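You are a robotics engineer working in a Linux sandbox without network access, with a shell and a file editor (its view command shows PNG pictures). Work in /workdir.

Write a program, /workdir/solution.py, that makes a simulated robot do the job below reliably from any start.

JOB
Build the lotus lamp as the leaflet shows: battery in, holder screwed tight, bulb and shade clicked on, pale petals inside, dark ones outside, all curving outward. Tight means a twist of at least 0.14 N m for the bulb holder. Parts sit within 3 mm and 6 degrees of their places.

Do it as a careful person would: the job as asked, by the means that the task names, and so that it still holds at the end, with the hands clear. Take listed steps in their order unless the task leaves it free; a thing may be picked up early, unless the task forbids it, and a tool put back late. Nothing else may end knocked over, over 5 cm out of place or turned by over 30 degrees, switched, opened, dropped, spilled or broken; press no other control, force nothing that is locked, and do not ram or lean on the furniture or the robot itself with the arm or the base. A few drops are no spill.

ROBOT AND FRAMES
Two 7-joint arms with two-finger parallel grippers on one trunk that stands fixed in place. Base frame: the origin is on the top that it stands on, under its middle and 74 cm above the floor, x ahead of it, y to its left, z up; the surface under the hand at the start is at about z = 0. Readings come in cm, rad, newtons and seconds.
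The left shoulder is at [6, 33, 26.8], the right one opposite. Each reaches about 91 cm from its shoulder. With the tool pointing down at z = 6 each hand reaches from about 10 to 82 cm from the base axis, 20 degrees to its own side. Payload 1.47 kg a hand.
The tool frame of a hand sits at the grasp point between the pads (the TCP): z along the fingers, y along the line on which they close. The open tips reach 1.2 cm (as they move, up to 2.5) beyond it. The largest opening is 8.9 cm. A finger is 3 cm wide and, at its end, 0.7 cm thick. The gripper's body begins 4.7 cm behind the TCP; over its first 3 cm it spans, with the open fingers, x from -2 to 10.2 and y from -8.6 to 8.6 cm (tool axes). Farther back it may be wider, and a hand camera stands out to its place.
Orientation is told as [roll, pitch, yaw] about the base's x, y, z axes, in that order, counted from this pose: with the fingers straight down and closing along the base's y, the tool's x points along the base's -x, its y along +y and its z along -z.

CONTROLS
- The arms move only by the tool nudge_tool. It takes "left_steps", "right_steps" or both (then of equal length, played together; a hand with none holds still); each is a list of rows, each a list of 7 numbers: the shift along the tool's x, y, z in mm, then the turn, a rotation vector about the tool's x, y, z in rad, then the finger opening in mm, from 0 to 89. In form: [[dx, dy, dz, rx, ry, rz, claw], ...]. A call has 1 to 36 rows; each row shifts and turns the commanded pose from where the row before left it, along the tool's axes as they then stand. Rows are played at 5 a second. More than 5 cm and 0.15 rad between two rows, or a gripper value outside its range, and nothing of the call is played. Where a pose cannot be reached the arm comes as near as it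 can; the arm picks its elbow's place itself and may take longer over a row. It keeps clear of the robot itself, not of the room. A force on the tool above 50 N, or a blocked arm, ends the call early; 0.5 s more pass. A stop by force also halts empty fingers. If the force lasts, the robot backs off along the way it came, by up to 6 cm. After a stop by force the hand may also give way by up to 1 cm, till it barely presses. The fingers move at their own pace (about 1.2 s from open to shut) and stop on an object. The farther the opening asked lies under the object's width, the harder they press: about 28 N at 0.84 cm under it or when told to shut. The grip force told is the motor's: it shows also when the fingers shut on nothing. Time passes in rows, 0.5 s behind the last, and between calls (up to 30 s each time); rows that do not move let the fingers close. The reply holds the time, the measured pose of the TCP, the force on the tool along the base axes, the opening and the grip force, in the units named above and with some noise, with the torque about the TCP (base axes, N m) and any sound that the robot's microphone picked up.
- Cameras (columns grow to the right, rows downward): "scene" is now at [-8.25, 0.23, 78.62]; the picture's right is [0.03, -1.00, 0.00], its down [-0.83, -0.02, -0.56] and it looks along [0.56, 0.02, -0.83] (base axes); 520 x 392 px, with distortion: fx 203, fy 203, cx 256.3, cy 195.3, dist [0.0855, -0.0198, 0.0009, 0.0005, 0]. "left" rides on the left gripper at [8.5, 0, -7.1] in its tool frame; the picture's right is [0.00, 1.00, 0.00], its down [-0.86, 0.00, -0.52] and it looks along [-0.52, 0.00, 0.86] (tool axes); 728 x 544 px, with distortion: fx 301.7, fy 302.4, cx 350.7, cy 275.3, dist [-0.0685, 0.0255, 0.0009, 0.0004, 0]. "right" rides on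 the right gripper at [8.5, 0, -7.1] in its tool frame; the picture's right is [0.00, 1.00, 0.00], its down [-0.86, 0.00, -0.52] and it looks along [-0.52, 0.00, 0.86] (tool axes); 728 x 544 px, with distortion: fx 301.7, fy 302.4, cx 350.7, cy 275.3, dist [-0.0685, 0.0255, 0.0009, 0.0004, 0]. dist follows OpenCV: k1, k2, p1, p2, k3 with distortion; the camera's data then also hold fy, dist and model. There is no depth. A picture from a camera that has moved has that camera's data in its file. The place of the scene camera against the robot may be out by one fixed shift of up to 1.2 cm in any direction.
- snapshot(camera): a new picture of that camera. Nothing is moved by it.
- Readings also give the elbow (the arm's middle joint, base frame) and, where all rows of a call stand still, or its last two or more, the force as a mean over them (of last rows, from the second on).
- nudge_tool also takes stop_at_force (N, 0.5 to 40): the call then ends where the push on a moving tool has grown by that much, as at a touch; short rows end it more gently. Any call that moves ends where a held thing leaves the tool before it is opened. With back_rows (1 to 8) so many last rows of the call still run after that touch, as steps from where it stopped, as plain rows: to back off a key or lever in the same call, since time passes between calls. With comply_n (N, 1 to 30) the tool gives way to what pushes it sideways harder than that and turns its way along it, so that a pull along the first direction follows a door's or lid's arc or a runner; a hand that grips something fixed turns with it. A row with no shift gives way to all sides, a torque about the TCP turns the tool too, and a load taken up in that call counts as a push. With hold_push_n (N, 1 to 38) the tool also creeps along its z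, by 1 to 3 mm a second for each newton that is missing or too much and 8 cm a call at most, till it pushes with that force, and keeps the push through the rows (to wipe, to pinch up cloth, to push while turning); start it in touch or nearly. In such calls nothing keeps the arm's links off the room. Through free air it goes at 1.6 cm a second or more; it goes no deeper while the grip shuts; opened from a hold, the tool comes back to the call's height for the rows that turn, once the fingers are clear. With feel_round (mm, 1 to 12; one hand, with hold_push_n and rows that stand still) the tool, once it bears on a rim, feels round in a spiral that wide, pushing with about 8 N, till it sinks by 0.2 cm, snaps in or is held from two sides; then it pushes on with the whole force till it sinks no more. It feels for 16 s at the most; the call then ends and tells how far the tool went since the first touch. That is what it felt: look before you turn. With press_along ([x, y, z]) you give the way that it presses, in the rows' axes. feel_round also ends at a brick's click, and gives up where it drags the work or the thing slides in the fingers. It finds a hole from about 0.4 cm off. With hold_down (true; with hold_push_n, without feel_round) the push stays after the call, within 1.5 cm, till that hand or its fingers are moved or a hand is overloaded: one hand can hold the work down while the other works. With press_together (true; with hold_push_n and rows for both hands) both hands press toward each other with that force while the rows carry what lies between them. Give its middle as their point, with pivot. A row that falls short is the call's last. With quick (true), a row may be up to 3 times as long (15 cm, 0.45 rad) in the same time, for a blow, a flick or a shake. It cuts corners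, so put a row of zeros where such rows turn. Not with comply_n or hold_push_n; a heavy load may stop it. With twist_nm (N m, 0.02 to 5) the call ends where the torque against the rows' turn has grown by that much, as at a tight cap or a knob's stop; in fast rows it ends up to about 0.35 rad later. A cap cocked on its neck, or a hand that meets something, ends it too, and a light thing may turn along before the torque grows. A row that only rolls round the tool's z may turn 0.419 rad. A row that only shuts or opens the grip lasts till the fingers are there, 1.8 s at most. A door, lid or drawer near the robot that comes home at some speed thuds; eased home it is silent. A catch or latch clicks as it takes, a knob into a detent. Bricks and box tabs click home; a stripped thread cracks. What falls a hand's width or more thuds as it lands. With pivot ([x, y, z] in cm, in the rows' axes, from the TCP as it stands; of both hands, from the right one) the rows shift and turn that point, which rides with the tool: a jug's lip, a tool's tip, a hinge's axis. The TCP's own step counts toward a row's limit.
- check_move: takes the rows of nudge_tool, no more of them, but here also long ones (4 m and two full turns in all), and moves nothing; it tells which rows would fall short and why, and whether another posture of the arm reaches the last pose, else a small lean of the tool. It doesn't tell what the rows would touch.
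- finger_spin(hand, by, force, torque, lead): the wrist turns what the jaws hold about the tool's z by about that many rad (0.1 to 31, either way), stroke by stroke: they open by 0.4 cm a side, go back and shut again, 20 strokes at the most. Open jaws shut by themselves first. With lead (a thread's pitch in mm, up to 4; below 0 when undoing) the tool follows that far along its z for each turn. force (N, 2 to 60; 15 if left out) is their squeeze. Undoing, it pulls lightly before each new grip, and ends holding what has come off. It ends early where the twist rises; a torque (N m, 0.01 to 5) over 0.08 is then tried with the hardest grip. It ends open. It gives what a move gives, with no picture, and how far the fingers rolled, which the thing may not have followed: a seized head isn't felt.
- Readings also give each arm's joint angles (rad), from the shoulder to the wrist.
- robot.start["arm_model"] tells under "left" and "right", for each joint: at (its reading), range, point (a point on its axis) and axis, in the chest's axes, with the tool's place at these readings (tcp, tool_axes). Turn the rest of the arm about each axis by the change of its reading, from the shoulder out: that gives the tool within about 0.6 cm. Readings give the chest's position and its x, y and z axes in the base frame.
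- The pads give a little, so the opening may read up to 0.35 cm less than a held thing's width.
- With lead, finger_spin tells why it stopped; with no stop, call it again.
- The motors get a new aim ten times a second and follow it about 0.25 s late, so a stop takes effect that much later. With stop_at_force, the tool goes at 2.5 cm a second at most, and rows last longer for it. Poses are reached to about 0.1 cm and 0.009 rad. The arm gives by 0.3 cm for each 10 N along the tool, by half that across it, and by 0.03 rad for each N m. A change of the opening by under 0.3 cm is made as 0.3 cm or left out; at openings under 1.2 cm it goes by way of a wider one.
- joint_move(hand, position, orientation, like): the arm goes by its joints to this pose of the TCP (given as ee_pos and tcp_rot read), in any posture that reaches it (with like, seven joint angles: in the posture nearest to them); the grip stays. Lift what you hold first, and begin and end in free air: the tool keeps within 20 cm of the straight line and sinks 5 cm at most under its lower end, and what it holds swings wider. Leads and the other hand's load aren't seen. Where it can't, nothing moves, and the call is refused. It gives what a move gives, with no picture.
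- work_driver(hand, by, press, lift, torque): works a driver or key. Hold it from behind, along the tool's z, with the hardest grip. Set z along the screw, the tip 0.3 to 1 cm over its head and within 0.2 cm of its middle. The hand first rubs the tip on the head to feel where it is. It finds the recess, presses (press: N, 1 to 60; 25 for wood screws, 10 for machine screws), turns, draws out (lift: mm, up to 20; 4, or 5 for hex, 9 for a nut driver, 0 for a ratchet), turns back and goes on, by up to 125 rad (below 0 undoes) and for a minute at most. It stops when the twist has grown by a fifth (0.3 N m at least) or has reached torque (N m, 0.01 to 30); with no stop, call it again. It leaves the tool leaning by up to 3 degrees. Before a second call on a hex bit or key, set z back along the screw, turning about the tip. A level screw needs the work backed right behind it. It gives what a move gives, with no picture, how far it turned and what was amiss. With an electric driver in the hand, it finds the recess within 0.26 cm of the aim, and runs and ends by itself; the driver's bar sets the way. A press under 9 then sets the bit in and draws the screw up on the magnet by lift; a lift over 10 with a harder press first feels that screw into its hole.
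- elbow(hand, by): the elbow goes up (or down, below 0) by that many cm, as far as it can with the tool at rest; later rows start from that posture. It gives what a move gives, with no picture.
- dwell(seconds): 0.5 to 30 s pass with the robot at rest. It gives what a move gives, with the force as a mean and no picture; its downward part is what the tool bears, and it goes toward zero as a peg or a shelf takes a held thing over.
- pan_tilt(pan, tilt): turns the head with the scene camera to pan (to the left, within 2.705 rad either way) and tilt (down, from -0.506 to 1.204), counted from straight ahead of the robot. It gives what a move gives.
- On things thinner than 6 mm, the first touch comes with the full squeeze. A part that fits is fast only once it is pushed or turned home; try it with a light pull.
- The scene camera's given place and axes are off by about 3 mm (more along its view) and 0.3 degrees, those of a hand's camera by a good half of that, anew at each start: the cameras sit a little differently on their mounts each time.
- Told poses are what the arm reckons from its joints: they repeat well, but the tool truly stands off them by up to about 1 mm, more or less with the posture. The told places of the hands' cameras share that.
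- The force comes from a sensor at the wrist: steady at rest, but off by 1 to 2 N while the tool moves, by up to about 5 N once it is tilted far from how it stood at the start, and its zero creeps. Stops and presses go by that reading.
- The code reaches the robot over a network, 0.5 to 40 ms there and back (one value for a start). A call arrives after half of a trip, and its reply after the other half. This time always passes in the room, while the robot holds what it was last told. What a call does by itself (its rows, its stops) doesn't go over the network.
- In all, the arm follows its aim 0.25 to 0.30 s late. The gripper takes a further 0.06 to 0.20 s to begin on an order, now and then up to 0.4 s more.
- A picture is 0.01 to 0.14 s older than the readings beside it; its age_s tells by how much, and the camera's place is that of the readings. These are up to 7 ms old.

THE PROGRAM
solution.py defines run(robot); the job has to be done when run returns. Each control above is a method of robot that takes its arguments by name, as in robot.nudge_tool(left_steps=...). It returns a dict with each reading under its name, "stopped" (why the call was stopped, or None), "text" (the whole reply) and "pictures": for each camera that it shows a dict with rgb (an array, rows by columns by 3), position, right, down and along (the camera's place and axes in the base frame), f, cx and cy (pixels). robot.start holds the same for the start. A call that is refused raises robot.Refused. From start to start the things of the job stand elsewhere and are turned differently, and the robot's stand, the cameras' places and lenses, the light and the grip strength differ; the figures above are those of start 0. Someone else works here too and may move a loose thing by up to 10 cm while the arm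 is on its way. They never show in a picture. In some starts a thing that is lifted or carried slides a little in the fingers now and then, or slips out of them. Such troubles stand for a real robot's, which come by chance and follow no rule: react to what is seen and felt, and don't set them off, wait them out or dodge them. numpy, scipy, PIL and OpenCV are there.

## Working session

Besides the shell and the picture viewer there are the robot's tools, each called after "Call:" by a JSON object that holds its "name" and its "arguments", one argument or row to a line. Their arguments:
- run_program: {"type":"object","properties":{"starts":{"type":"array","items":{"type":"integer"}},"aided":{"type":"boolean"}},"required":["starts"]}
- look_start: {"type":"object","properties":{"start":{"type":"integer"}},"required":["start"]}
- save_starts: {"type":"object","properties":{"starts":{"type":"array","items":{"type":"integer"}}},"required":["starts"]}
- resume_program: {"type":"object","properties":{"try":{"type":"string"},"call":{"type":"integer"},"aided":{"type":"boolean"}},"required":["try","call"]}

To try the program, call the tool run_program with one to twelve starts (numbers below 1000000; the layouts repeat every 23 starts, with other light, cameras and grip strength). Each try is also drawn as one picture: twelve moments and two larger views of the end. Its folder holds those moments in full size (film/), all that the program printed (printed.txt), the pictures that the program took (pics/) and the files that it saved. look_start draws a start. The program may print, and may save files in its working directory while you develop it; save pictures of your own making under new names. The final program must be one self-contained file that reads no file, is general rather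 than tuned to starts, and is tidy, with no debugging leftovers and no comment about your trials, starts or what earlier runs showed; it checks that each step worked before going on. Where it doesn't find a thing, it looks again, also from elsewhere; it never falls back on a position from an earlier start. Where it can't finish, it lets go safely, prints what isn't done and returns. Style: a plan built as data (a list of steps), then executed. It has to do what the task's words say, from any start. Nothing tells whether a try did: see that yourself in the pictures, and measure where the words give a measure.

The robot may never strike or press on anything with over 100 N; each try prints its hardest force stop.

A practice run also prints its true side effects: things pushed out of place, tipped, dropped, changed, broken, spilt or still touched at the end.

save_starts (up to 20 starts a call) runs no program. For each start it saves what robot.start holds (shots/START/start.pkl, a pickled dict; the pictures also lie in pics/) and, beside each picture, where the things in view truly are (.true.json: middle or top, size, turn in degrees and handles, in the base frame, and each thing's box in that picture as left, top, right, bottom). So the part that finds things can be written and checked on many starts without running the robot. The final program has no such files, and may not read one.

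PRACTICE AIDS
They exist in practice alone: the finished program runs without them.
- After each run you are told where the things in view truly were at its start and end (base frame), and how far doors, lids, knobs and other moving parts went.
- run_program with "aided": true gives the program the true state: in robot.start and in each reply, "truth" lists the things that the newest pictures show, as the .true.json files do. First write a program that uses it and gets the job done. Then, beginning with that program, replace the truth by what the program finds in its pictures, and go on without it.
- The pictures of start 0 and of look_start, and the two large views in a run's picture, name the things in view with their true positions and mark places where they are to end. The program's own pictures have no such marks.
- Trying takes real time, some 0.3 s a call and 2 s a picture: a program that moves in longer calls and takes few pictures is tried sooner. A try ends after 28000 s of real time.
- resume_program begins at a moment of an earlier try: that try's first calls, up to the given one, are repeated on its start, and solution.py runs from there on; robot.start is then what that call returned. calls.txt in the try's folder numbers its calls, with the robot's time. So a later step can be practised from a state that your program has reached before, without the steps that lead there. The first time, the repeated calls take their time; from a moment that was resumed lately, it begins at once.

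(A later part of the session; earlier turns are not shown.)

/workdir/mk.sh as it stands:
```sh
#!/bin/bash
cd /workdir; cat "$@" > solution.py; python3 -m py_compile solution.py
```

```bash
cd /workdir && awk '/==== bulb/,/==== shade/' runs/046_start478/log.txt | grep -v -E "best_of|snap " | sed 's/q\[[^]]*\]//g' | cut -c1-150 | head -70; grep -A45 "RES pick right dark petal \[52.5  12.19" runs/046_start472/log.txt | grep -v -E "best_of|snap " | sed 's/q\[[^]]*\]//g' | cut -c1-150
```

```text
RES ==== bulb clicked on t286.8 n145 cpu57
#146 t290.2 joint R [39.79, -38.04, 27.95] [-0.004, 0.002, 2.0] F[0.1, 0.3, 0.1] w6.76 g0.0 T0.01   
RES pick left bulb [32.05  9.01  1.91] w1.6/3.0 at[-2.   -0.66  1.14] tilt0.30 m1.59 endFalse
#147 t292.5 joint L [32.5, 7.32, 14.3] [0.003, -0.304, 1.77] F[-0.2, -0.5, 0.4] w4.97 g0.1 T-0.02   
#148 t293.9 nudge L [32.53, 7.32, 14.29] [0.003, -0.302, 1.77] F[-0.2, -0.1, 0.6] w8.84 g0.0 T-0.01   
RES   pick s0.88 fill0.85 d[ 0.05  0.04 -0.05] r[1. 4. 0.] 
RES   pick s0.40 fill0.24 d[ 0.03 -0.24 -0.34] r[ 5. 18.  0.] 
#150 t295.5 nudge L [32.53, 7.32, 14.29] [0.003, -0.302, 1.77] F[0.1, 0.0, 0.3] w3.04 g0.0 T0.0   
#151 t296.9 nudge L [32.25, 8.86, 8.06] [-0.005, -0.352, 1.738] F[0.0, -0.4, 0.5] w3.04 g0.1 T-0.01   
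RES   pick s0.82 fill0.84 d[-0.01  0.05 -0.04] r[-0.  1.  0.] 
RES   pick s0.35 fill0.19 d[ 0.1  -0.64  0.21] r[ 8. 21. -0.] 
#153 t297.9 nudge L [32.14, 9.18, 7.08] [-0.005, -0.372, 1.729] F[0.2, -0.2, 0.2] w3.04 g0.0 T0.0   
#154 t300.8 nudge L [32.03, 10.45, 3.8] [-0.005, -0.37, 1.729] F[0.3, 0.2, 1.4] w3.0 g0.2 T-0.01  {'stop_at_force': 4} 
RES   feel short0.00 F[0.3 0.2 1.4]
#155 t302.2 nudge L [32.01, 10.43, 3.83] [-0.005, -0.37, 1.729] F[-0.4, -0.2, 0.3] w1.6 g17.7 T-0.03   
RES   squeeze True w1.6/1.61 g17.7
#156 t303.6 nudge L [32.0, 10.39, 5.82] [-0.005, -0.37, 1.728] F[-0.1, -0.2, 0.1] w1.6 g16.4 T-0.03  {'stop_at_force': 7} 
#157 t304.9 nudge L [32.51, 7.3, 15.3] [-0.003, -0.3, 1.773] F[0.0, -0.2, -0.4] w1.6 g16.8 T-0.01   
RES put_down {'across': True}
bulb clicked on: there is no place to put the bulb down
RES !!!! Trouble there is no place to put the bulb down 
RES hand_over
bulb clicked on: the bulb is not held so that it can be passed on
RES !!!! Awkward the bulb is not held so that it can be passed on 
RES put_down {}
#158 t307.8 joint L [36.92, 47.21, 14.83] [0.002, -0.297, 2.297] F[0.2, -0.5, 0.2] w1.6 g17.3 T-0.01   
#159 t308.8 nudge L [36.92, 47.17, 6.95] [0.002, -0.297, 2.295] F[-0.1, -0.2, -0.1] w1.6 g17.6 T-0.01   
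#160 t312.4 nudge L [36.97, 47.08, 2.88] [0.0, -0.299, 2.295] F[0.1, 0.0, 1.0] w1.6 g17.4 T0.0  {'stop_at_force': 3} stopped in row 13 (left hand): th
RES   feel short-0.03 F[0.1 0.  1. ]
#161 t313.3 nudge L [36.97, 47.09, 2.87] [0.0, -0.299, 2.295] F[-0.1, -0.1, 0.6] w2.76 g0.1 T-0.01   
#162 t314.7 nudge L [38.12, 45.74, 14.61] [-0.002, -0.297, 2.295] F[0.0, -0.2, 0.0] w2.76 g0.0 T-0.01   
#163 t317.3 joint L [37.63, 42.62, 22.65] [0.063, 0.159, 0.811] F[0.5, 0.4, 0.1] w2.76 g0.1 T-0.01   
#164 t319.1 nudge L [37.65, 42.6, 22.65] [0.065, 0.162, 0.807] F[0.1, 0.0, -0.1] w8.84 g0.2 T-0.01   
#166 t320.9 nudge L [42.26, 44.22, 22.61] [0.08, 0.166, 1.6] F[0.3, 0.1, -0.2] w8.84 g0.0 T-0.01   
#168 t322.8 nudge L [38.22, 54.54, 21.66] [0.094, 0.319, 2.391] F[-0.2, 0.0, 0.2] w8.84 g0.1 T0.02   
#170 t324.6 nudge L [33.69, 56.21, 21.24] [-0.091, 0.395, 1.539] F[0.8, 0.3, -0.6] w8.84 g0.2 T-0.05   
RES stock [37.82 45.98] [0, 0, 1, 1, 8, 8] cpu66 mem243
RES pick left bulb [37.91 46.02  0.94] w1.6/3.0 at[-1.85 -0.09  0.22] tilt0.00 m1.95 endFalse
#172 t335.3 joint L [36.58, 47.69, 13.62] [0.005, 0.0, 2.288] F[0.3, -0.2, -0.2] w8.84 g0.1 T0.0   
RES   pick s0.76 fill0.88 d[-0.02  0.01 -0.15] r[ 0. -1.  0.] 
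RES   pick s0.27 fill0.33 d[ 0.3  -0.38 -0.42] r[ 5. 26.  6.] 
#174 t336.9 nudge L [36.58, 47.67, 13.59] [0.005, 0.0, 2.288] F[0.3, -0.2, -0.1] w2.96 g0.0 T0.0   
#175 t338.3 nudge L [36.5, 47.75, 6.92] [-0.002, 0.005, 2.29] F[0.6, -0.7, -0.1] w2.96 g0.1 T0.0   
RES   pick s0.75 fill0.90 d[-0.03  0.02 -0.05] r[ 0. -0.  0.] 
RES   pick s0.35 fill0.42 d[ 0.42 -0.75  0.77] r[23. 35. -0.] 
#177 t339.1 nudge L [36.53, 47.75, 6.11] [-0.002, 0.005, 2.29] F[0.5, 0.1, 0.5] w2.96 g0.0 T0.0   
#178 t342.2 nudge L [36.52, 47.76, 2.53] [0.004, 0.012, 2.287] F[-1.0, 0.2, 1.1] w2.96 g0.0 T0.02  {'stop_at_force': 4} 
RES   feel short0.00 F[-1.   0.2  1.1]
#179 t344.1 nudge L [36.59, 47.74, 2.55] [0.002, 0.01, 2.285] F[0.1, 0.1, 0.1] w1.6 g15.7 T-0.01   
RES   squeeze True w1.6/1.60 g15.7
#180 t345.4 nudge L [36.58, 47.73, 4.58] [0.0, 0.01, 2.285] F[-0.1, 0.0, -0.1] w1.6 g16.2 T-0.01  {'stop_at_force': 7} 
#181 t346.6 nudge L [36.56, 47.66, 14.59] [0.002, -0.003, 2.285] F[-0.1, -0.3, -0.9] w1.6 g16.1 T-0.01   
RES hand_over
#182 t348.8 joint L [44.05, 21.54, 22.09] [-0.004, 0.714, 1.569] F[0.9, 0.9, -1.0] w1.6 g16.0 T-0.09   
RES   hand_over.make_out 1v s0.65 foot[-0.01 -0.08 -0.06] r[ 0. -1.  2.] 
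#184 t351.5 joint R [43.37, 12.42, 28.66] [-0.721, 0.356, -2.813] F[-1.2, 0.3, 0.8] w6.76 g0.1 T-0.13   
#185 t352.8 nudge R [43.46, 12.35, 28.72] [-0.721, 0.356, -2.813] F[-1.2, 0.4, 0.7] w3.56 g0.0 T-0.13   
RES   measure.make_out 1v s0.67 foot[-0.01 -0.01 -0.02] r[ 0. -0.  0.] 
RES   measure.make_out 1v s0.86 foot[ 0.11  0.04 -0.07] r[-0.  1. -1.] 
RES   measure.make_out 2v s0.74 foot[ 0.06  0.   -0.06] r[-0.  1. -0.] 
RES   measure.make_out 2v s0.74 foot[ 0.07  0.01 -0.04] r[-0.  1. -0.] 
RES   measure.make_out 2v s0.74 foot[-0.04 -0.03  0.01] r[ 0. -0.  1.] 
#187 t353.7 nudge R [43.54, 14.37, 27.04] [-0.712, 0.356, -2.812] F[-1.2, 0.7, 1.0] w3.56 g0.1 T-0.13   
#188 t356.4 nudge R [43.7, 17.39, 23.81] [-0.712, 0.354, -2.81] F[-1.1, 0.4, 0.8] w3.56 g0.1 T-0.12  {'stop_at_force': 4} 
RES   feel short0.00 F[-1.1  0.4  0.8]
#189 t358.3 nudge R [43.7, 17.38, 23.9] [-0.712, 0.354, -2.81] F[-1.1, 0.3, 0.7] w1.92 g16.6 T-0.12   
RES   squeeze True w1.92/2.00 g16.6
#190 t359.5 nudge L [44.05, 21.51, 22.07] [-0.004, 0.712, 1.569] F[0.7, 0.6, -1.0] w3.08 g0.1 T-0.07   
#191 t360.2 nudge L [44.02, 23.47, 24.38] [-0.005, 0.712, 1.567] F[0.9, 0.6, -0.8] w3.08 g0.1 T-0.1   
#192 t361.2 nudge L [43.98, 26.81, 28.2] [0.003, 0.714, 1.578] F[0.7, 0.5, -1.2] w8.44 g0.0 T-0.07   
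RES pick right dark petal [52.5  12.19  1.61] w5.3/6.7 at[ 0.   -0.15  5.26] tilt0.02 m1.08 endFalse
#737 t1103.7 joint R [54.62, -15.9, 35.13] [0.106, -0.126, -1.667] F[-0.5, -0.3, 0.3] w8.88 g0.1 T0.01   
#738 t1105.3 joint R [51.99, 14.09, 14.19] [0.021, 0.0, -1.396] F[-0.4, 0.0, 0.2] w8.88 g0.0 T0.02   
RES   pick s0.89 fill0.86 d[ 0.1  -0.    0.05] r[-1. -1. -1.] err[ 0.09 -0.01  0.06] dtilt1 dyaw0
RES   pick s0.65 fill0.88 d[ 0.03 -0.12 -0.4 ] r[3. 1. 2.] err[ 0.13 -0.13 -0.69] dtilt44 dyaw-180
#740 t1107.5 nudge R [52.04, 13.91, 14.3] [0.019, 0.0, -1.395] F[-0.7, -0.1, 0.3] w6.67 g0.0 T0.01   
#741 t1108.8 nudge R [52.34, 13.8, 7.88] [-0.002, 0.012, -1.395] F[-0.4, 0.1, 0.2] w6.67 g0.1 T0.0   
RES   pick s0.86 fill0.89 d[-0.01  0.03 -0.  ] r[ 1. -0. -0.] err[0.09 0.02 0.06] dtilt1 dyaw0
RES   pick s0.60 fill0.88 d[ 0.02 -0.12 -0.38] r[4. 0. 0.] err[ 0.11 -0.1  -0.67] dtilt44 dyaw-180
#743 t1109.6 nudge R [52.37, 13.97, 6.91] [-0.011, 0.005, -1.386] F[-0.7, 0.0, 0.3] w6.67 g0.1 T0.0   
#744 t1112.8 nudge R [52.36, 13.96, 3.36] [-0.011, 0.005, -1.386] F[-0.5, -0.1, 0.5] w6.67 g0.1 T0.01  {'stop_at_force': 4} 
RES   feel short0.00 F[-0.5 -0.1  0.5]
#745 t1114.3 nudge R [52.37, 13.95, 3.36] [-0.009, 0.005, -1.386] F[-0.1, 0.0, 0.7] w5.21 g13.1 T0.02   
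RES   squeeze True w5.21/5.32 g13.1
#746 t1115.7 nudge R [52.31, 13.91, 5.29] [-0.011, 0.005, -1.386] F[-0.4, 0.1, -0.1] w5.21 g13.3 T-0.01  {'stop_at_force': 7} 
#747 t1116.9 nudge R [52.0, 13.89, 15.29] [0.019, 0.0, -1.393] F[0.4, 1.6, 0.1] w5.21 g12.8 T0.05   
RES hand_over
#748 t1118.7 joint R [53.09, 9.45, 20.72] [-0.04, -0.026, -1.751] F[0.8, -0.8, -7.6] w4.72 g0.0 T-0.02   heard: thud | stopped (right hand): the held 
dark petal in socket 2: the right arm was stopped on its way: stopped (right hand): the held thing left the tool; the commanded pose is now the measur
RES !!!! Trouble the right arm was stopped on its way: stopped (right hand): the held thing left the tool; the commanded pose is now the measured one 
#749 t1120.9 joint R [39.98, -38.0, 28.0] [0.0, 0.005, -2.686] F[-0.4, 0.3, 0.5] w5.0 g0.0 T-0.01   
#750 t1122.5 joint L [44.76, 7.46, 21.67] [-0.142, 0.309, 2.312] F[0.3, -0.1, -0.8] w8.88 g0.0 T-0.02   
#752 t1123.8 nudge L [53.32, 7.53, 22.31] [-0.024, 0.206, 2.344] F[0.1, -0.4, -0.5] w8.88 g0.0 T0.0   
#754 t1125.6 nudge L [51.6, 15.4, 22.03] [0.115, 0.259, -3.103] F[0.2, -0.8, -0.8] w8.88 g0.0 T0.03   
#756 t1127.1 nudge L [43.16, 15.44, 21.11] [0.122, 0.419, -3.103] F[0.9, -0.1, -0.6] w8.88 g0.1 T0.01   
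RES stock [53.05  9.44] [0, 0, 0, 0, 0, 4] cpu101 mem240
#758 t1131.2 nudge L [39.97, 38.01, 28.01] [0.009, 0.0, -2.681] F[0.3, -0.1, 0.0] w8.88 g0.0 T-0.01   
RES pick right dark petal [49.59 15.4   2.41] w5.4/6.8 at[-0.    0.96  5.96] tilt0.06 m1.97 endFalse
#759 t1134.0 joint R [53.42, 3.53, 28.15] [0.134, 0.003, -2.374] F[-0.5, -0.4, 0.4] w5.0 g0.1 T0.0   
#760 t1135.0 joint R [48.87, 15.35, 14.5] [0.063, -0.007, -2.295] F[-0.6, 0.1, 0.4] w5.0 g0.0 T0.0   
#761 t1137.3 nudge R [48.81, 15.45, 14.4] [0.052, 0.0, -2.293] F[-0.6, -0.3, 0.3] w8.88 g0.0 T0.0   
RES   pick s0.89 fill0.88 d[ 0.06 -0.08 -0.11] r[0. 1. 1.] err[ 0.05 -0.08 -0.1 ] dtilt0 dyaw0
RES   pick s0.77 fill0.88 d[-0.05 -0.03 -0.11] r[5. 2. 5.] err[-0.03 -0.16 -0.55] dtilt45 dyaw179
#763 t1138.5 nudge R [48.81, 15.45, 14.39] [0.052, 0.0, -2.293] F[-0.5, -0.1, 0.4] w6.8 g0.0 T-0.01   
#764 t1139.9 nudge R [49.16, 15.07, 7.73] [0.044, 0.009, -2.301] F[-0.6, -0.3, 0.4] w6.8 g0.0 T0.01   
RES   pick s0.85 fill0.87 d[0.   0.03 0.04] r[0. 0. 1.] err[ 0.05 -0.05 -0.07] dtilt0 dyaw0
RES   pick s0.69 fill0.87 d[-0.05 -0.02 -0.14] r[4. 2. 6.] err[-0.04 -0.12 -0.55] dtilt44 dyaw179
#766 t1140.7 nudge R [49.27, 15.06, 6.87] [0.031, 0.009, -2.3] F[-0.5, 0.0, 0.4] w6.8 g0.2 T0.01   
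```

```bash
cd /workdir && ./mk.sh src/*.py dev/devlib.py dev/log.py && python -c "import ast;ast.parse(open('solution.py').read())"
```

```text
(no output)
```

Call:
{"name": "run_program", "arguments": {
  "starts": [700,707,711,712,692,693,695,696,699,705,709,710],
  "aided": true
}}

```text
start 700: the program ran to its end; ended at 1406 s after 970 calls; force stops 0; side effects: none; picture: runs/047_start700/film.png
truly, at the start (base frame, cm): battery pack middle [55.9, -22.4, 2.6], turned 25.0 degrees; pale lamp petal middle [59.0, -8.1, 1.4], turned 63.0 degrees; pale lamp petal middle [37.9, -26.3, 2.4], turned -111.0 degrees; pale lamp petal middle [46.0, -37.6, 2.0], turned -173.0 degrees; pale lamp petal middle [61.4, -17.3, 1.3], turned 43.0 degrees; pale lamp petal middle [27.4, -25.3, 0.7], turned -177.0 degrees; pale lamp petal middle [62.2, -37.8, 1.1], turned -34.0 degrees; pale lamp petal middle [36.5, -12.7, 1.4], turned 122.0 degrees; pale lamp petal middle [35.2, -37.2, 1.4], turned -126.0 degrees; dark lamp petal middle [37.5, 46.5, 1.0], turned -45.0 degrees; dark lamp petal middle [61.3, 4.8, 1.5], turned 140.0 degrees; dark lamp petal middle [53.8, 30.3, 3.2], turned 125.0 degrees; dark lamp petal middle [49.3, 22.1, 3.1], turned 83.0 degrees; dark lamp petal middle [37.7, 23.6, 3.1], turned 105.0 degrees; dark lamp petal middle [47.1, 42.4, 1.6], turned -85.0 degrees; dark lamp petal middle [45.6, 14.4, 1.6], turned -107.0 degrees
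truly, at the end (base frame, cm): pale lamp petal middle [44.0, 7.9, 8.6], turned 0.0 degrees; pale lamp petal middle [44.1, -3.9, 8.6], turned -180.0 degrees; pale lamp petal middle [48.2, 6.1, 8.6], turned -45.0 degrees; pale lamp petal middle [38.1, 2.0, 8.6], turned 90.0 degrees; pale lamp petal middle [48.2, -2.2, 8.6], turned -135.0 degrees; pale lamp petal middle [39.9, -2.2, 8.6], turned 135.0 degrees; pale lamp petal middle [49.9, 2.0, 8.6], turned -90.0 degrees; pale lamp petal middle [39.9, 6.1, 8.6], turned 45.0 degrees; dark lamp petal middle [52.9, -1.7, 9.1], turned -112.0 degrees; dark lamp petal middle [47.7, 10.9, 9.1], turned -22.0 degrees; dark lamp petal middle [35.1, -1.7, 9.1], turned 113.0 degrees; dark lamp petal middle [40.4, 10.9, 9.1], turned 23.0 degrees; dark lamp petal middle [40.3, -6.9, 9.1], turned 158.0 degrees; dark lamp petal middle [35.2, 5.7, 9.1], turned 68.0 degrees; dark lamp petal middle [52.9, 5.7, 9.1], turned -67.0 degrees; dark lamp petal middle [47.7, -6.9, 9.1], turned -157.0 degrees
20 steps 1 troubles  The lamp is built. RES end cpu105 mem241

start 707: the program ran to its end; ended at 1440 s after 996 calls; force stops 0; side effects: none; picture: runs/047_start707/film.png
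truly, at the start (base frame, cm): battery pack middle [42.0, -11.0, 2.6], turned 103.0 degrees; pale lamp petal middle [46.6, -40.3, 0.9], turned 121.0 degrees; pale lamp petal middle [36.0, -12.3, 1.4], turned 59.0 degrees; pale lamp petal middle [62.3, -34.9, 1.4], turned -167.0 degrees; pale lamp petal middle [56.1, -7.3, 1.4], turned -69.0 degrees; pale lamp petal middle [49.1, -12.1, 1.4], turned -2.0 degrees; pale lamp petal middle [63.8, -20.8, 1.1], turned -167.0 degrees; pale lamp petal middle [35.8, -31.8, 1.4], turned 111.0 degrees; pale lamp petal middle [43.1, -22.6, 2.2], turned -62.0 degrees; dark lamp petal middle [49.9, 18.5, 2.5], turned -76.0 degrees; dark lamp petal middle [55.0, 10.3, 1.6], turned 37.0 degrees; dark lamp petal middle [59.4, 13.9, 2.1], turned 174.0 degrees; dark lamp petal middle [57.4, 48.2, 1.0], turned 5.0 degrees; dark lamp petal middle [50.8, 44.0, 1.2], turned -15.0 degrees; dark lamp petal middle [35.1, 39.7, 2.2], turned 176.0 degrees; dark lamp petal middle [38.1, 19.3, 2.4], turned -41.0 degrees
truly, at the end (base frame, cm): pale lamp petal middle [39.9, -2.1, 8.6], turned 135.0 degrees; pale lamp petal middle [38.2, 2.0, 8.6], turned 90.0 degrees; pale lamp petal middle [39.9, 6.2, 8.6], turned 45.0 degrees; pale lamp petal middle [44.0, 7.9, 8.6], turned 0.0 degrees; pale lamp petal middle [49.9, 2.0, 8.6], turned -90.0 degrees; pale lamp petal middle [44.1, -3.9, 8.6], turned -180.0 degrees; pale lamp petal middle [48.2, 6.1, 8.6], turned -45.0 degrees; pale lamp petal middle [48.2, -2.1, 8.6], turned -135.0 degrees; dark lamp petal middle [40.4, 10.9, 9.1], turned 23.0 degrees; dark lamp petal middle [52.9, 5.7, 9.1], turned -67.0 degrees; dark lamp petal middle [35.2, -1.7, 9.1], turned 113.0 degrees; dark lamp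 petal middle [47.7, 10.9, 9.1], turned -22.0 degrees; dark lamp petal middle [40.4, -6.9, 9.1], turned 158.0 degrees; dark lamp petal middle [47.7, -6.9, 9.1], turned -157.0 degrees; dark lamp petal middle [52.9, -1.7, 9.1], turned -112.0 degrees; dark lamp petal middle [35.2, 5.7, 9.1], turned 68.0 degrees
20 steps 0 troubles  The lamp is built. RES end cpu100 mem244

start 711: the program ran to its end; ended at 1517 s after 1013 calls; force stops 0; side effects: none; picture: runs/047_start711/film.png
truly, at the start (base frame, cm): battery pack middle [45.1, -11.4, 2.6], turned 66.0 degrees; pale lamp petal middle [61.1, -21.6, 1.2], turned 69.0 degrees; pale lamp petal middle [62.9, -4.4, 1.0], turned 90.0 degrees; pale lamp petal middle [58.7, -12.0, 1.4], turned 164.0 degrees; pale lamp petal middle [32.6, -2.3, 1.4], turned -177.0 degrees; pale lamp petal middle [35.1, -29.9, 1.4], turned -108.0 degrees; pale lamp petal middle [43.3, -21.0, 2.1], turned -143.0 degrees; pale lamp petal middle [33.0, -23.0, 1.4], turned 118.0 degrees; pale lamp petal middle [58.5, -35.4, 1.4], turned 169.0 degrees; dark lamp petal middle [44.7, 14.1, 2.3], turned -120.0 degrees; dark lamp petal middle [31.3, 24.6, 1.6], turned 166.0 degrees; dark lamp petal middle [62.6, 5.5, 1.6], turned -93.0 degrees; dark lamp petal middle [59.1, 46.7, 1.0], turned 34.0 degrees; dark lamp petal middle [56.5, 9.0, 2.3], turned 176.0 degrees; dark lamp petal middle [49.7, 43.4, 1.4], turned -19.0 degrees; dark lamp petal middle [52.7, 25.8, 3.1], turned -149.0 degrees
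truly, at the end (base frame, cm): pale lamp petal middle [48.2, 6.1, 8.6], turned -45.0 degrees; pale lamp petal middle [44.1, 7.8, 8.6], turned 0.0 degrees; pale lamp petal middle [38.2, 2.0, 8.6], turned 90.0 degrees; pale lamp petal middle [49.9, 1.9, 8.6], turned -90.0 degrees; pale lamp petal middle [39.9, 6.1, 8.6], turned 45.0 degrees; pale lamp petal middle [48.2, -2.2, 8.6], turned -135.0 degrees; pale lamp petal middle [44.0, -3.9, 8.6], turned 180.0 degrees; pale lamp petal middle [39.9, -2.2, 8.6], turned 135.0 degrees; dark lamp petal middle [40.4, 10.8, 9.1], turned 22.0 degrees; dark lamp petal middle [40.3, -6.9, 9.1], turned 157.0 degrees; dark lamp petal middle [52.9, 5.6, 9.1], turned -68.0 degrees; dark lamp petal middle [35.2, 5.7, 9.1], turned 67.0 degrees; dark lamp petal middle [35.1, -1.7, 9.1], turned 112.0 degrees; dark lamp petal middle [52.9, -1.8, 9.1], turned -113.0 degrees; dark lamp petal middle [47.7, -6.9, 9.1], turned -158.0 degrees; dark lamp petal middle [47.8, 10.8, 9.1], turned -23.0 degrees
20 steps 7 troubles  The lamp is built. RES end cpu124 mem243

start 712: the program ran to its end; ended at 1539 s after 1049 calls; force stops 0; side effects: none; picture: runs/047_start712/film.png
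truly, at the start (base frame, cm): battery pack middle [58.4, -4.6, 2.6], turned -24.0 degrees; pale lamp petal middle [36.4, -37.2, 1.4], turned -77.0 degrees; pale lamp petal middle [41.7, -13.0, 2.1], turned 19.0 degrees; pale lamp petal middle [58.6, -19.3, 1.4], turned -44.0 degrees; pale lamp petal middle [59.1, -37.3, 1.4], turned -118.0 degrees; pale lamp petal middle [42.3, -21.9, 1.4], turned 83.0 degrees; pale lamp petal middle [47.1, -11.6, 1.4], turned -127.0 degrees; pale lamp petal middle [43.9, -29.4, 1.9], turned 115.0 degrees; pale lamp petal middle [30.2, -25.6, 1.6], turned 65.0 degrees; dark lamp petal middle [64.9, 24.3, 1.0], turned -75.0 degrees; dark lamp petal middle [46.5, 27.4, 2.5], turned -173.0 degrees; dark lamp petal middle [57.9, 8.0, 1.7], turned -177.0 degrees; dark lamp petal middle [50.4, 17.4, 2.2], turned -175.0 degrees; dark lamp petal middle [50.5, 42.1, 2.1], turned 54.0 degrees; dark lamp petal middle [47.3, 45.9, 0.7], turned -84.0 degrees; dark lamp petal middle [59.8, 0.8, 1.5], turned 124.0 degrees
truly, at the end (base frame, cm): pale lamp petal middle [43.9, -4.0, 8.6], turned 180.0 degrees; pale lamp petal middle [39.8, 6.0, 8.6], turned 45.0 degrees; pale lamp petal middle [49.8, 1.8, 8.6], turned -90.0 degrees; pale lamp petal middle [48.1, 6.0, 8.6], turned -45.0 degrees; pale lamp petal middle [48.1, -2.3, 8.6], turned -135.0 degrees; pale lamp petal middle [39.8, -2.3, 8.6], turned 135.0 degrees; pale lamp petal middle [38.0, 1.9, 8.6], turned 90.0 degrees; pale lamp petal middle [44.0, 7.7, 8.6], turned 0.0 degrees; dark lamp petal middle [47.6, -7.0, 9.1], turned -158.0 degrees; dark lamp petal middle [35.0, -1.8, 9.1], turned 112.0 degrees; dark lamp petal middle [40.3, 10.8, 9.1], turned 22.0 degrees; dark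 lamp petal middle [52.8, 5.5, 9.1], turned -68.0 degrees; dark lamp petal middle [47.6, 10.7, 9.1], turned -23.0 degrees; dark lamp petal middle [52.8, -1.8, 9.1], turned -113.0 degrees; dark lamp petal middle [35.1, 5.6, 9.1], turned 67.0 degrees; dark lamp petal middle [40.2, -7.0, 9.1], turned 157.0 degrees
20 steps 4 troubles  The lamp is built. RES end cpu112 mem246

start 692: the program ran to its end; ended at 1454 s after 1010 calls; force stops 0; side effects: none; picture: runs/047_start692/film.png
truly, at the start (base frame, cm): battery pack middle [63.0, -26.2, 2.6], turned 26.0 degrees; pale lamp petal middle [28.4, -28.5, 1.1], turned 163.0 degrees; pale lamp petal middle [58.8, -43.6, 1.3], turned 109.0 degrees; pale lamp petal middle [63.3, -20.3, 1.1], turned 35.0 degrees; pale lamp petal middle [52.3, -32.7, 3.1], turned 172.0 degrees; pale lamp petal middle [52.7, -43.0, 1.9], turned 91.0 degrees; pale lamp petal middle [49.3, -36.0, 1.9], turned 93.0 degrees; pale lamp petal middle [32.2, -16.6, 1.4], turned -141.0 degrees; pale lamp petal middle [36.6, -38.7, 1.4], turned -178.0 degrees; dark lamp petal middle [60.3, 11.9, 4.5], turned 12.0 degrees; dark lamp petal middle [55.5, 42.2, 1.0], turned 23.0 degrees; dark lamp petal middle [41.3, 35.9, 2.3], turned 157.0 degrees; dark lamp petal middle [35.3, 11.5, 1.6], turned 81.0 degrees; dark lamp petal middle [35.0, 28.2, 2.9], turned -10.0 degrees; dark lamp petal middle [37.0, 31.1, 1.6], turned -98.0 degrees; dark lamp petal middle [33.7, 17.0, 7.1], turned 90.0 degrees
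truly, at the end (base frame, cm): pale lamp petal middle [48.2, -7.2, 8.6], turned -135.0 degrees; pale lamp petal middle [39.9, 1.1, 8.6], turned 45.0 degrees; pale lamp petal middle [44.1, 2.9, 8.6], turned 0.0 degrees; pale lamp petal middle [38.1, -3.0, 8.6], turned 90.0 degrees; pale lamp petal middle [48.2, 1.1, 8.6], turned -45.0 degrees; pale lamp petal middle [39.9, -7.2, 8.6], turned 135.0 degrees; pale lamp petal middle [49.9, -3.0, 8.6], turned -90.0 degrees; pale lamp petal middle [44.0, -8.9, 8.6], turned 180.0 degrees; dark lamp petal middle [52.9, -6.7, 9.1], turned -113.0 degrees; dark lamp petal middle [40.3, -11.9, 9.1], turned 157.0 degrees; dark lamp petal middle [47.7, -11.9, 9.1], turned -158.0 degrees; dark lamp petal middle [40.3, 5.9, 9.1], turned 22.0 degrees; dark lamp petal middle [47.7, 5.9, 9.1], turned -23.0 degrees; dark lamp petal middle [35.2, 0.7, 9.1], turned 67.0 degrees; dark lamp petal middle [35.1, -6.7, 9.1], turned 112.0 degrees; dark lamp petal middle [52.9, 0.6, 9.1], turned -68.0 degrees
20 steps 5 troubles  The lamp is built. RES end cpu103 mem245

start 693: the program ran to its end; ended at 1447 s after 970 calls; force stops 0; side effects: none; picture: runs/047_start693/film.png
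truly, at the start (base frame, cm): battery pack middle [40.9, -12.5, 2.6], turned 70.0 degrees; pale lamp petal middle [35.8, -20.1, 3.1], turned -170.0 degrees; pale lamp petal middle [36.9, -41.2, 1.1], turned 18.0 degrees; pale lamp petal middle [61.1, -21.0, 1.2], turned -98.0 degrees; pale lamp petal middle [56.8, -4.5, 1.4], turned -75.0 degrees; pale lamp petal middle [56.6, -37.1, 1.2], turned -150.0 degrees; pale lamp petal middle [42.4, -35.6, 2.9], turned 138.0 degrees; pale lamp petal middle [61.3, -28.5, 1.2], turned 127.0 degrees; pale lamp petal middle [50.0, -27.3, 2.6], turned 109.0 degrees; dark lamp petal middle [45.6, 16.6, 1.6], turned -51.0 degrees; dark lamp petal middle [62.7, 32.4, 1.6], turned -174.0 degrees; dark lamp petal middle [38.8, 22.5, 2.4], turned -174.0 degrees; dark lamp petal middle [42.5, 24.5, 3.0], turned 110.0 degrees; dark lamp petal middle [32.4, 41.2, 1.6], turned 4.0 degrees; dark lamp petal middle [39.3, 36.0, 1.6], turned 171.0 degrees; dark lamp petal middle [33.1, 18.5, 2.3], turned 12.0 degrees
truly, at the end (base frame, cm): pale lamp petal middle [44.1, 7.9, 8.6], turned 0.0 degrees; pale lamp petal middle [48.2, -2.2, 8.6], turned -135.0 degrees; pale lamp petal middle [38.2, 2.0, 8.6], turned 90.0 degrees; pale lamp petal middle [50.0, 1.9, 8.6], turned -90.0 degrees; pale lamp petal middle [39.9, 6.2, 8.6], turned 45.0 degrees; pale lamp petal middle [48.3, 6.1, 8.6], turned -45.0 degrees; pale lamp petal middle [39.9, -2.1, 8.6], turned 135.0 degrees; pale lamp petal middle [44.1, -3.9, 8.6], turned 180.0 degrees; dark lamp petal middle [53.0, 5.6, 9.1], turned -68.0 degrees; dark lamp petal middle [47.8, 10.8, 9.1], turned -23.0 degrees; dark lamp petal middle [53.0, -1.7, 9.1], turned -113.0 degrees; dark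 lamp petal middle [35.2, -1.6, 9.1], turned 112.0 degrees; dark lamp petal middle [40.4, -6.9, 9.1], turned 157.0 degrees; dark lamp petal middle [47.7, -6.9, 9.1], turned -158.0 degrees; dark lamp petal middle [40.5, 10.9, 9.1], turned 22.0 degrees; dark lamp petal middle [35.2, 5.7, 9.1], turned 67.0 degrees
20 steps 1 troubles  The lamp is built. RES end cpu107 mem240

start 695: the program ran to its end; ended at 1374 s after 944 calls; force stops 0; side effects: none; picture: runs/047_start695/film.png
truly, at the start (base frame, cm): battery pack middle [58.8, -41.7, 2.6], turned -178.0 degrees; pale lamp petal middle [57.8, -17.6, 1.4], turned -140.0 degrees; pale lamp petal middle [49.6, -24.4, 2.3], turned 134.0 degrees; pale lamp petal middle [32.1, -19.5, 1.4], turned -164.0 degrees; pale lamp petal middle [56.6, 0.1, 1.4], turned -168.0 degrees; pale lamp petal middle [40.4, -22.6, 1.4], turned -163.0 degrees; pale lamp petal middle [39.4, -42.3, 1.1], turned -163.0 degrees; pale lamp petal middle [29.8, -37.6, 1.1], turned 84.0 degrees; pale lamp petal middle [58.3, -30.9, 1.4], turned -115.0 degrees; dark lamp petal middle [62.2, 39.9, 1.0], turned -13.0 degrees; dark lamp petal middle [49.4, 18.9, 3.0], turned -176.0 degrees; dark lamp petal middle [55.4, 39.3, 1.4], turned -57.0 degrees; dark lamp petal middle [62.5, 3.4, 1.6], turned -133.0 degrees; dark lamp petal middle [41.9, 25.0, 7.1], turned 90.0 degrees; dark lamp petal middle [45.8, 13.9, 2.6], turned -119.0 degrees; dark lamp petal middle [27.1, 25.4, 1.1], turned 90.0 degrees
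truly, at the end (base frame, cm): pale lamp petal middle [44.1, 2.9, 8.6], turned 0.0 degrees; pale lamp petal middle [38.2, -3.0, 8.6], turned 90.0 degrees; pale lamp petal middle [48.2, -7.1, 8.6], turned -135.0 degrees; pale lamp petal middle [39.9, -7.1, 8.6], turned 135.0 degrees; pale lamp petal middle [49.9, -3.0, 8.6], turned -90.0 degrees; pale lamp petal middle [39.9, 1.1, 8.6], turned 45.0 degrees; pale lamp petal middle [48.2, 1.2, 8.6], turned -45.0 degrees; pale lamp petal middle [44.0, -8.9, 8.6], turned -180.0 degrees; dark lamp petal middle [40.4, -11.9, 9.1], turned 158.0 degrees; dark lamp petal middle [47.7, -11.9, 9.1], turned -157.0 degrees; dark lamp petal middle [35.2, 0.7, 9.1], turned 68.0 degrees; dark lamp petal middle [52.9, 0.7, 9.1], turned -67.0 degrees; dark lamp petal middle [40.4, 5.9, 9.1], turned 23.0 degrees; dark lamp petal middle [47.7, 5.9, 9.1], turned -22.0 degrees; dark lamp petal middle [52.9, -6.7, 9.1], turned -112.0 degrees; dark lamp petal middle [35.2, -6.7, 9.1], turned 113.0 degrees
20 steps 2 troubles  The lamp is built. RES end cpu98 mem244

start 696: the program ran to its end; ended at 1594 s after 1072 calls; force stops 0; side effects: none; picture: runs/047_start696/film.png
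truly, at the start (base frame, cm): battery pack middle [53.7, -14.3, 2.6], turned -28.0 degrees; pale lamp petal middle [59.3, -3.0, 1.4], turned 2.0 degrees; pale lamp petal middle [40.8, -22.6, 2.1], turned 159.0 degrees; pale lamp petal middle [46.6, -17.7, 2.3], turned -126.0 degrees; pale lamp petal middle [33.5, -15.2, 2.3], turned 47.0 degrees; pale lamp petal middle [44.0, -10.9, 1.4], turned 110.0 degrees; pale lamp petal middle [40.8, -33.5, 2.2], turned 58.0 degrees; pale lamp petal middle [55.6, -40.4, 1.0], turned -76.0 degrees; pale lamp petal middle [48.1, -37.6, 1.1], turned -173.0 degrees; dark lamp petal middle [49.1, 36.8, 2.5], turned 128.0 degrees; dark lamp petal middle [59.7, 24.9, 2.2], turned 158.0 degrees; dark lamp petal middle [58.9, 41.7, 1.6], turned 12.0 degrees; dark lamp petal middle [64.8, 10.6, 1.1], turned -1.0 degrees; dark lamp petal middle [53.6, 27.7, 3.1], turned -149.0 degrees; dark lamp petal middle [37.2, 25.2, 2.5], turned 94.0 degrees; dark lamp petal middle [32.4, 29.7, 2.7], turned -100.0 degrees
truly, at the end (base frame, cm): pale lamp petal middle [43.9, 8.1, 8.6], turned -1.0 degrees; pale lamp petal middle [43.8, -3.6, 8.6], turned 179.0 degrees; pale lamp petal middle [47.9, -2.0, 8.6], turned -136.0 degrees; pale lamp petal middle [37.9, 2.3, 8.6], turned 89.0 degrees; pale lamp petal middle [49.7, 2.2, 8.6], turned -91.0 degrees; pale lamp petal middle [48.0, 6.4, 8.6], turned -46.0 degrees; pale lamp petal middle [39.6, -1.9, 8.6], turned 134.0 degrees; pale lamp petal middle [39.7, 6.5, 8.6], turned 44.0 degrees; dark lamp petal middle [34.9, -1.3, 9.1], turned 112.0 degrees; dark lamp petal middle [40.3, 11.2, 9.1], turned 22.0 degrees; dark lamp petal middle [35.0, 6.0, 9.1], turned 67.0 degrees; dark lamp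 petal middle [40.0, -6.6, 9.1], turned 157.0 degrees; dark lamp petal middle [52.7, 5.8, 9.1], turned -68.0 degrees; dark lamp petal middle [52.6, -1.6, 9.1], turned -113.0 degrees; dark lamp petal middle [47.6, 11.1, 9.1], turned -23.0 degrees; dark lamp petal middle [47.4, -6.7, 9.1], turned -158.0 degrees
20 steps 4 troubles  The lamp is built. RES end cpu127 mem241

start 699: the program ran to its end; ended at 1342 s after 907 calls; force stops 0; side effects: lotus outer3 is still touched; lotus outer5 is still touched; picture: runs/047_start699/film.png
truly, at the start (base frame, cm): battery pack middle [38.2, -31.7, 2.6], turned 110.0 degrees; pale lamp petal middle [60.1, -0.4, 1.4], turned 147.0 degrees; pale lamp petal middle [28.4, -23.7, 1.1], turned -114.0 degrees; pale lamp petal middle [51.6, -29.8, 2.0], turned 126.0 degrees; pale lamp petal middle [37.0, -38.1, 1.1], turned 129.0 degrees; pale lamp petal middle [49.4, -19.8, 1.9], turned 172.0 degrees; pale lamp petal middle [59.8, -22.2, 1.4], turned 8.0 degrees; pale lamp petal middle [40.5, -24.1, 2.2], turned 47.0 degrees; pale lamp petal middle [34.5, -11.0, 1.4], turned -91.0 degrees; dark lamp petal middle [60.5, -13.1, 2.2], turned -157.0 degrees; dark lamp petal middle [59.8, 27.6, 4.2], turned 13.0 degrees; dark lamp petal middle [61.2, 45.5, 1.0], turned -37.0 degrees; dark lamp petal middle [39.0, 15.6, 1.6], turned 165.0 degrees; dark lamp petal middle [30.6, 43.0, 1.5], turned 42.0 degrees; dark lamp petal middle [37.1, 44.3, 1.3], turned 89.0 degrees; dark lamp petal middle [43.7, 32.9, 3.1], turned -4.0 degrees
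truly, at the end (base frame, cm): pale lamp petal middle [44.5, 8.3, 8.6], turned -4.0 degrees; pale lamp petal middle [47.9, -2.0, 8.6], turned -139.0 degrees; pale lamp petal middle [48.5, 6.3, 8.6], turned -49.0 degrees; pale lamp petal middle [43.6, -3.4, 8.6], turned 176.0 degrees; pale lamp petal middle [40.2, 6.9, 8.6], turned 41.0 degrees; pale lamp petal middle [39.6, -1.4, 8.6], turned 131.0 degrees; pale lamp petal middle [38.2, 2.9, 8.6], turned 86.0 degrees; pale lamp petal middle [49.9, 2.0, 8.6], turned -94.0 degrees; dark lamp petal middle [41.0, 11.6, 9.1], turned 18.0 degrees; dark lamp petal middle [49.7, 50.4, 0.7], turned 44.0 degrees; dark lamp petal middle [61.2, 45.5, 1.0], turned -37.0 degrees; dark lamp petal middle [53.6, 5.3, 9.0], turned -72.0 degrees; dark lamp petal middle [30.5, 43.2, 1.4], turned 40.0 degrees; dark lamp petal middle [60.3, 16.3, 11.1], turned 150.0 degrees; dark lamp petal middle [46.9, -6.7, 9.2], turned -162.0 degrees; dark lamp petal middle [34.9, -0.5, 9.1], turned 108.0 degrees
17 steps 8 troubles  gave up early RES end cpu106 mem249

start 705: the program ran to its end; ended at 1447 s after 1036 calls; force stops 0; side effects: none; picture: runs/047_start705/film.png
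truly, at the start (base frame, cm): battery pack middle [60.3, 9.9, 2.6], turned -17.0 degrees; pale lamp petal middle [30.0, -31.3, 1.1], turned 79.0 degrees; pale lamp petal middle [59.4, -12.6, 2.1], turned -174.0 degrees; pale lamp petal middle [49.2, -22.3, 2.1], turned 16.0 degrees; pale lamp petal middle [62.1, -7.6, 1.2], turned 130.0 degrees; pale lamp petal middle [31.5, -23.6, 1.2], turned -81.0 degrees; pale lamp petal middle [33.9, -16.9, 2.8], turned 88.0 degrees; pale lamp petal middle [44.9, -14.5, 2.1], turned 32.0 degrees; pale lamp petal middle [59.6, -1.8, 1.7], turned 8.0 degrees; dark lamp petal middle [25.6, 26.9, 1.1], turned 123.0 degrees; dark lamp petal middle [57.8, 44.2, 1.3], turned -83.0 degrees; dark lamp petal middle [55.7, 35.5, 2.1], turned 165.0 degrees; dark lamp petal middle [46.4, 14.6, 2.4], turned 127.0 degrees; dark lamp petal middle [41.8, 30.0, 7.1], turned 90.0 degrees; dark lamp petal middle [34.2, 43.6, 1.3], turned -44.0 degrees; dark lamp petal middle [46.3, 44.7, 1.2], turned -73.0 degrees
truly, at the end (base frame, cm): pale lamp petal middle [39.8, -2.1, 8.6], turned 134.0 degrees; pale lamp petal middle [44.1, 7.9, 8.6], turned -1.0 degrees; pale lamp petal middle [39.9, 6.2, 8.6], turned 44.0 degrees; pale lamp petal middle [43.9, -3.9, 8.6], turned 179.0 degrees; pale lamp petal middle [48.1, -2.2, 8.6], turned -136.0 degrees; pale lamp petal middle [48.2, 6.1, 8.6], turned -46.0 degrees; pale lamp petal middle [49.9, 1.9, 8.6], turned -91.0 degrees; pale lamp petal middle [38.2, 2.1, 8.6], turned 89.0 degrees; dark lamp petal middle [52.8, -1.8, 9.1], turned -113.0 degrees; dark lamp petal middle [40.2, -6.8, 9.1], turned 157.0 degrees; dark lamp petal middle [47.8, 10.8, 9.1], turned -23.0 degrees; dark lamp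 petal middle [40.5, 10.9, 9.1], turned 22.0 degrees; dark lamp petal middle [53.0, 5.6, 9.1], turned -68.0 degrees; dark lamp petal middle [35.2, 5.9, 9.1], turned 67.0 degrees; dark lamp petal middle [47.6, -6.9, 9.1], turned -158.0 degrees; dark lamp petal middle [35.1, -1.5, 9.1], turned 112.0 degrees
20 steps 2 troubles  The lamp is built. RES end cpu97 mem247

start 709: the program ran to its end; ended at 1410 s after 970 calls; force stops 0; side effects: none; picture: runs/047_start709/film.png
truly, at the start (base frame, cm): battery pack middle [34.1, -47.2, 1.5], turned -177.0 degrees; pale lamp petal middle [57.8, -42.7, 2.1], turned -116.0 degrees; pale lamp petal middle [38.8, -15.9, 2.2], turned 153.0 degrees; pale lamp petal middle [58.5, -10.2, 1.5], turned 106.0 degrees; pale lamp petal middle [42.0, -35.5, 2.2], turned 25.0 degrees; pale lamp petal middle [53.7, -36.0, 2.4], turned -47.0 degrees; pale lamp petal middle [47.8, -34.8, 2.2], turned -84.0 degrees; pale lamp petal middle [53.5, -26.3, 1.9], turned -98.0 degrees; pale lamp petal middle [63.2, -39.8, 1.0], turned -103.0 degrees; dark lamp petal middle [51.8, 8.3, 1.6], turned -156.0 degrees; dark lamp petal middle [35.3, 13.7, 2.5], turned 79.0 degrees; dark lamp petal middle [57.9, 37.1, 1.5], turned -112.0 degrees; dark lamp petal middle [59.1, -5.3, 2.1], turned -176.0 degrees; dark lamp petal middle [59.1, 15.7, 3.4], turned 172.0 degrees; dark lamp petal middle [40.5, 26.3, 2.3], turned 17.0 degrees; dark lamp petal middle [26.9, 29.6, 1.2], turned 11.0 degrees
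truly, at the end (base frame, cm): pale lamp petal middle [39.9, -7.2, 8.6], turned 135.0 degrees; pale lamp petal middle [49.9, -3.1, 8.6], turned -90.0 degrees; pale lamp petal middle [48.2, -7.2, 8.6], turned -135.0 degrees; pale lamp petal middle [48.2, 1.1, 8.6], turned -45.0 degrees; pale lamp petal middle [38.2, -3.0, 8.6], turned 90.0 degrees; pale lamp petal middle [44.0, -8.9, 8.6], turned 180.0 degrees; pale lamp petal middle [44.1, 2.9, 8.6], turned 0.0 degrees; pale lamp petal middle [39.9, 1.2, 8.6], turned 45.0 degrees; dark lamp petal middle [52.9, 0.6, 9.1], turned -68.0 degrees; dark lamp petal middle [40.4, 5.9, 9.1], turned 22.0 degrees; dark lamp petal middle [40.4, -11.9, 9.1], turned 157.0 degrees; dark lamp petal middle [35.2, -6.7, 9.1], turned 112.0 degrees; dark lamp petal middle [35.2, 0.7, 9.1], turned 67.0 degrees; dark lamp petal middle [47.7, -11.9, 9.1], turned -158.0 degrees; dark lamp petal middle [52.9, -6.7, 9.1], turned -113.0 degrees; dark lamp petal middle [47.8, 5.8, 9.1], turned -23.0 degrees
20 steps 1 troubles  The lamp is built. RES end cpu106 mem256

start 710: the program ran to its end; ended at 1489 s after 1021 calls; force stops 0; side effects: none; picture: runs/047_start710/film.png
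truly, at the start (base frame, cm): battery pack middle [33.3, -26.5, 2.6], turned 161.0 degrees; pale lamp petal middle [63.1, -22.6, 1.0], turned 87.0 degrees; pale lamp petal middle [57.5, -38.3, 1.4], turned 167.0 degrees; pale lamp petal middle [38.4, -41.7, 1.2], turned -173.0 degrees; pale lamp petal middle [47.1, -32.6, 2.6], turned -168.0 degrees; pale lamp petal middle [59.6, -12.7, 1.4], turned -158.0 degrees; pale lamp petal middle [44.8, -35.1, 1.4], turned -107.0 degrees; pale lamp petal middle [32.9, -18.5, 1.4], turned -49.0 degrees; pale lamp petal middle [31.9, -36.6, 1.7], turned 45.0 degrees; dark lamp petal middle [64.0, -4.9, 1.3], turned -95.0 degrees; dark lamp petal middle [55.9, 14.5, 2.6], turned -37.0 degrees; dark lamp petal middle [46.6, 24.6, 2.6], turned -31.0 degrees; dark lamp petal middle [65.1, 5.1, 1.0], turned -175.0 degrees; dark lamp petal middle [61.7, 16.1, 1.8], turned -126.0 degrees; dark lamp petal middle [37.0, 30.6, 1.6], turned -145.0 degrees; dark lamp petal middle [33.3, 14.0, 2.3], turned 57.0 degrees
truly, at the end (base frame, cm): pale lamp petal middle [38.2, -2.9, 8.6], turned 90.0 degrees; pale lamp petal middle [39.9, -7.1, 8.6], turned 135.0 degrees; pale lamp petal middle [48.2, -7.2, 8.6], turned -135.0 degrees; pale lamp petal middle [44.1, -8.9, 8.6], turned 180.0 degrees; pale lamp petal middle [49.9, -3.0, 8.6], turned -90.0 degrees; pale lamp petal middle [48.2, 1.2, 8.6], turned -45.0 degrees; pale lamp petal middle [44.1, 2.9, 8.6], turned 0.0 degrees; pale lamp petal middle [39.9, 1.2, 8.6], turned 45.0 degrees; dark lamp petal middle [40.4, 5.9, 9.1], turned 22.0 degrees; dark lamp petal middle [47.8, 5.8, 9.1], turned -23.0 degrees; dark lamp petal middle [52.9, -6.7, 9.1], turned -113.0 degrees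; dark lamp petal middle [35.2, 0.6, 9.1], turned 67.0 degrees; dark lamp petal middle [40.3, -11.8, 9.1], turned 157.0 degrees; dark lamp petal middle [35.2, -6.6, 9.1], turned 112.0 degrees; dark lamp petal middle [53.0, 0.6, 9.1], turned -68.0 degrees; dark lamp petal middle [47.7, -11.9, 9.1], turned -158.0 degrees
20 steps 4 troubles  The lamp is built. RES end cpu108 mem248
```

```bash
cd /workdir; grep -E "====|!!!!|RES drag|put_down|RES pick|RES stock" runs/047_start699/log.txt | cut -c1-150 | tail -42; grep "base moved" runs/047_start699/log.txt | awk '{a=$0; gsub(/[\[\]]/," ",a); split(a,f," "); if (f[4]*f[4]+f[5]*f[5]>0.02) print}'
```

```text
RES ==== pale petal in socket 7 t693.6 n424 cpu68
RES pick right pale petal [ 37.   -38.09   1.21] w1.6/3.0 at[ 0.    1.59 -0.45] tilt0.17 m2.05 endFalse
RES ==== pale petal in socket 2 t747.6 n463 cpu70
RES pick right pale petal [ 51.61 -29.76   1.98] w1.9/3.3 at[0.78 1.31 0.13] tilt0.00 m1.07 endFalse
RES ==== pale petal in socket 4 t800.3 n503 cpu73
RES pick right pale petal [ 49.47 -19.81   1.92] w1.7/2.5 at[-0.23  1.87 -0.57] tilt0.33 m1.05 endFalse
RES ==== pale petal in socket 6 t850.2 n542 cpu74
RES pick right pale petal [ 28.37 -23.69   1.16] w4.4/5.8 at[-0.    3.45  5.46] tilt0.02 m1.04 endFalse
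RES !!!! Changed the pale petal is not where it was 
RES stock [ 28.39 -23.7 ] [0, 0, 0, 0, 2, 8] cpu76 mem243
RES pick right dark petal [ 60.53 -13.19   2.22] w1.9/3.3 at[ 0.52 -1.74  0.67] tilt0.00 m1.79 endFalse
RES put_down {'across': False}
RES stock [58.   -6.05] [0, 0, 0, 0, 2, 8] cpu80 mem243
RES pick right pale petal [ 59.51 -22.57   1.41] w1.6/3.0 at[ 0.    1.46 -0.08] tilt0.01 m2.27 endFalse
RES ==== pale petal in socket 8 t959.1 n619 cpu82
RES drag pale petal [ 19.91 -24.88   0.54] n620
RES dragged False
RES !!!! Missing no pale petal can be grasped 
RES stock [42.99  1.99] [0, 0, 0, 0, 1, 8] cpu90 mem249
RES pick right pale petal [ 19.94 -24.86   0.55] w1.6/3.0 at[-0.    1.49 -1.15] tilt0.30 m0.83 endFalse
RES ==== dark petal in socket 1 t1047.2 n694 cpu92
RES pick right dark petal [39.06 15.63  1.62] w5.4/6.8 at[0.   0.27 6.47] tilt0.03 m1.01 endFalse
RES ==== dark petal in socket 3 t1104.3 n735 cpu95
RES pick right dark petal [58.8  -6.72  1.62] w1.6/3.0 at[-0.   -2.17  0.72] tilt0.05 m1.77 endFalse
RES ==== dark petal in socket 5 t1156.3 n773 cpu96
RES pick left dark petal [60.24 11.53  1.79] w1.6/3.0 at[ 0.   -2.17  0.79] tilt0.05 m1.77 endFalse
RES ==== dark petal in socket 7 t1213.0 n820 cpu97
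RES pick left dark petal [43.8  32.94  3.09] w1.6/3.0 at[ 0.   -1.47  0.55] tilt0.02 m2.12 endFalse
RES ==== dark petal in socket 2 t1266.5 n857 cpu99
RES pick left dark petal [37.21 44.46  1.41] w1.6/3.0 at[ 0.   -2.37  0.96] tilt0.33 m1.22 endFalse
RES put_down {'across': True}
RES !!!! Changed something is in the way of laying the dark petal down 
RES stock [ 59.95 -12.06] [0, 0, 0, 0, 0, 3] cpu101 mem249
RES !!!! Awkward the right hand finds no way to the lamp 
RES put_down {}
RES !!!! Trouble the right hand fell short: None 
RES put_down {}
RES !!!! Trouble the right hand fell short: None 
RES put_down {}
RES !!!! Trouble the right hand fell short: None 
RES put_down {}
RES !!!! Trouble the right hand fell short: None 
```

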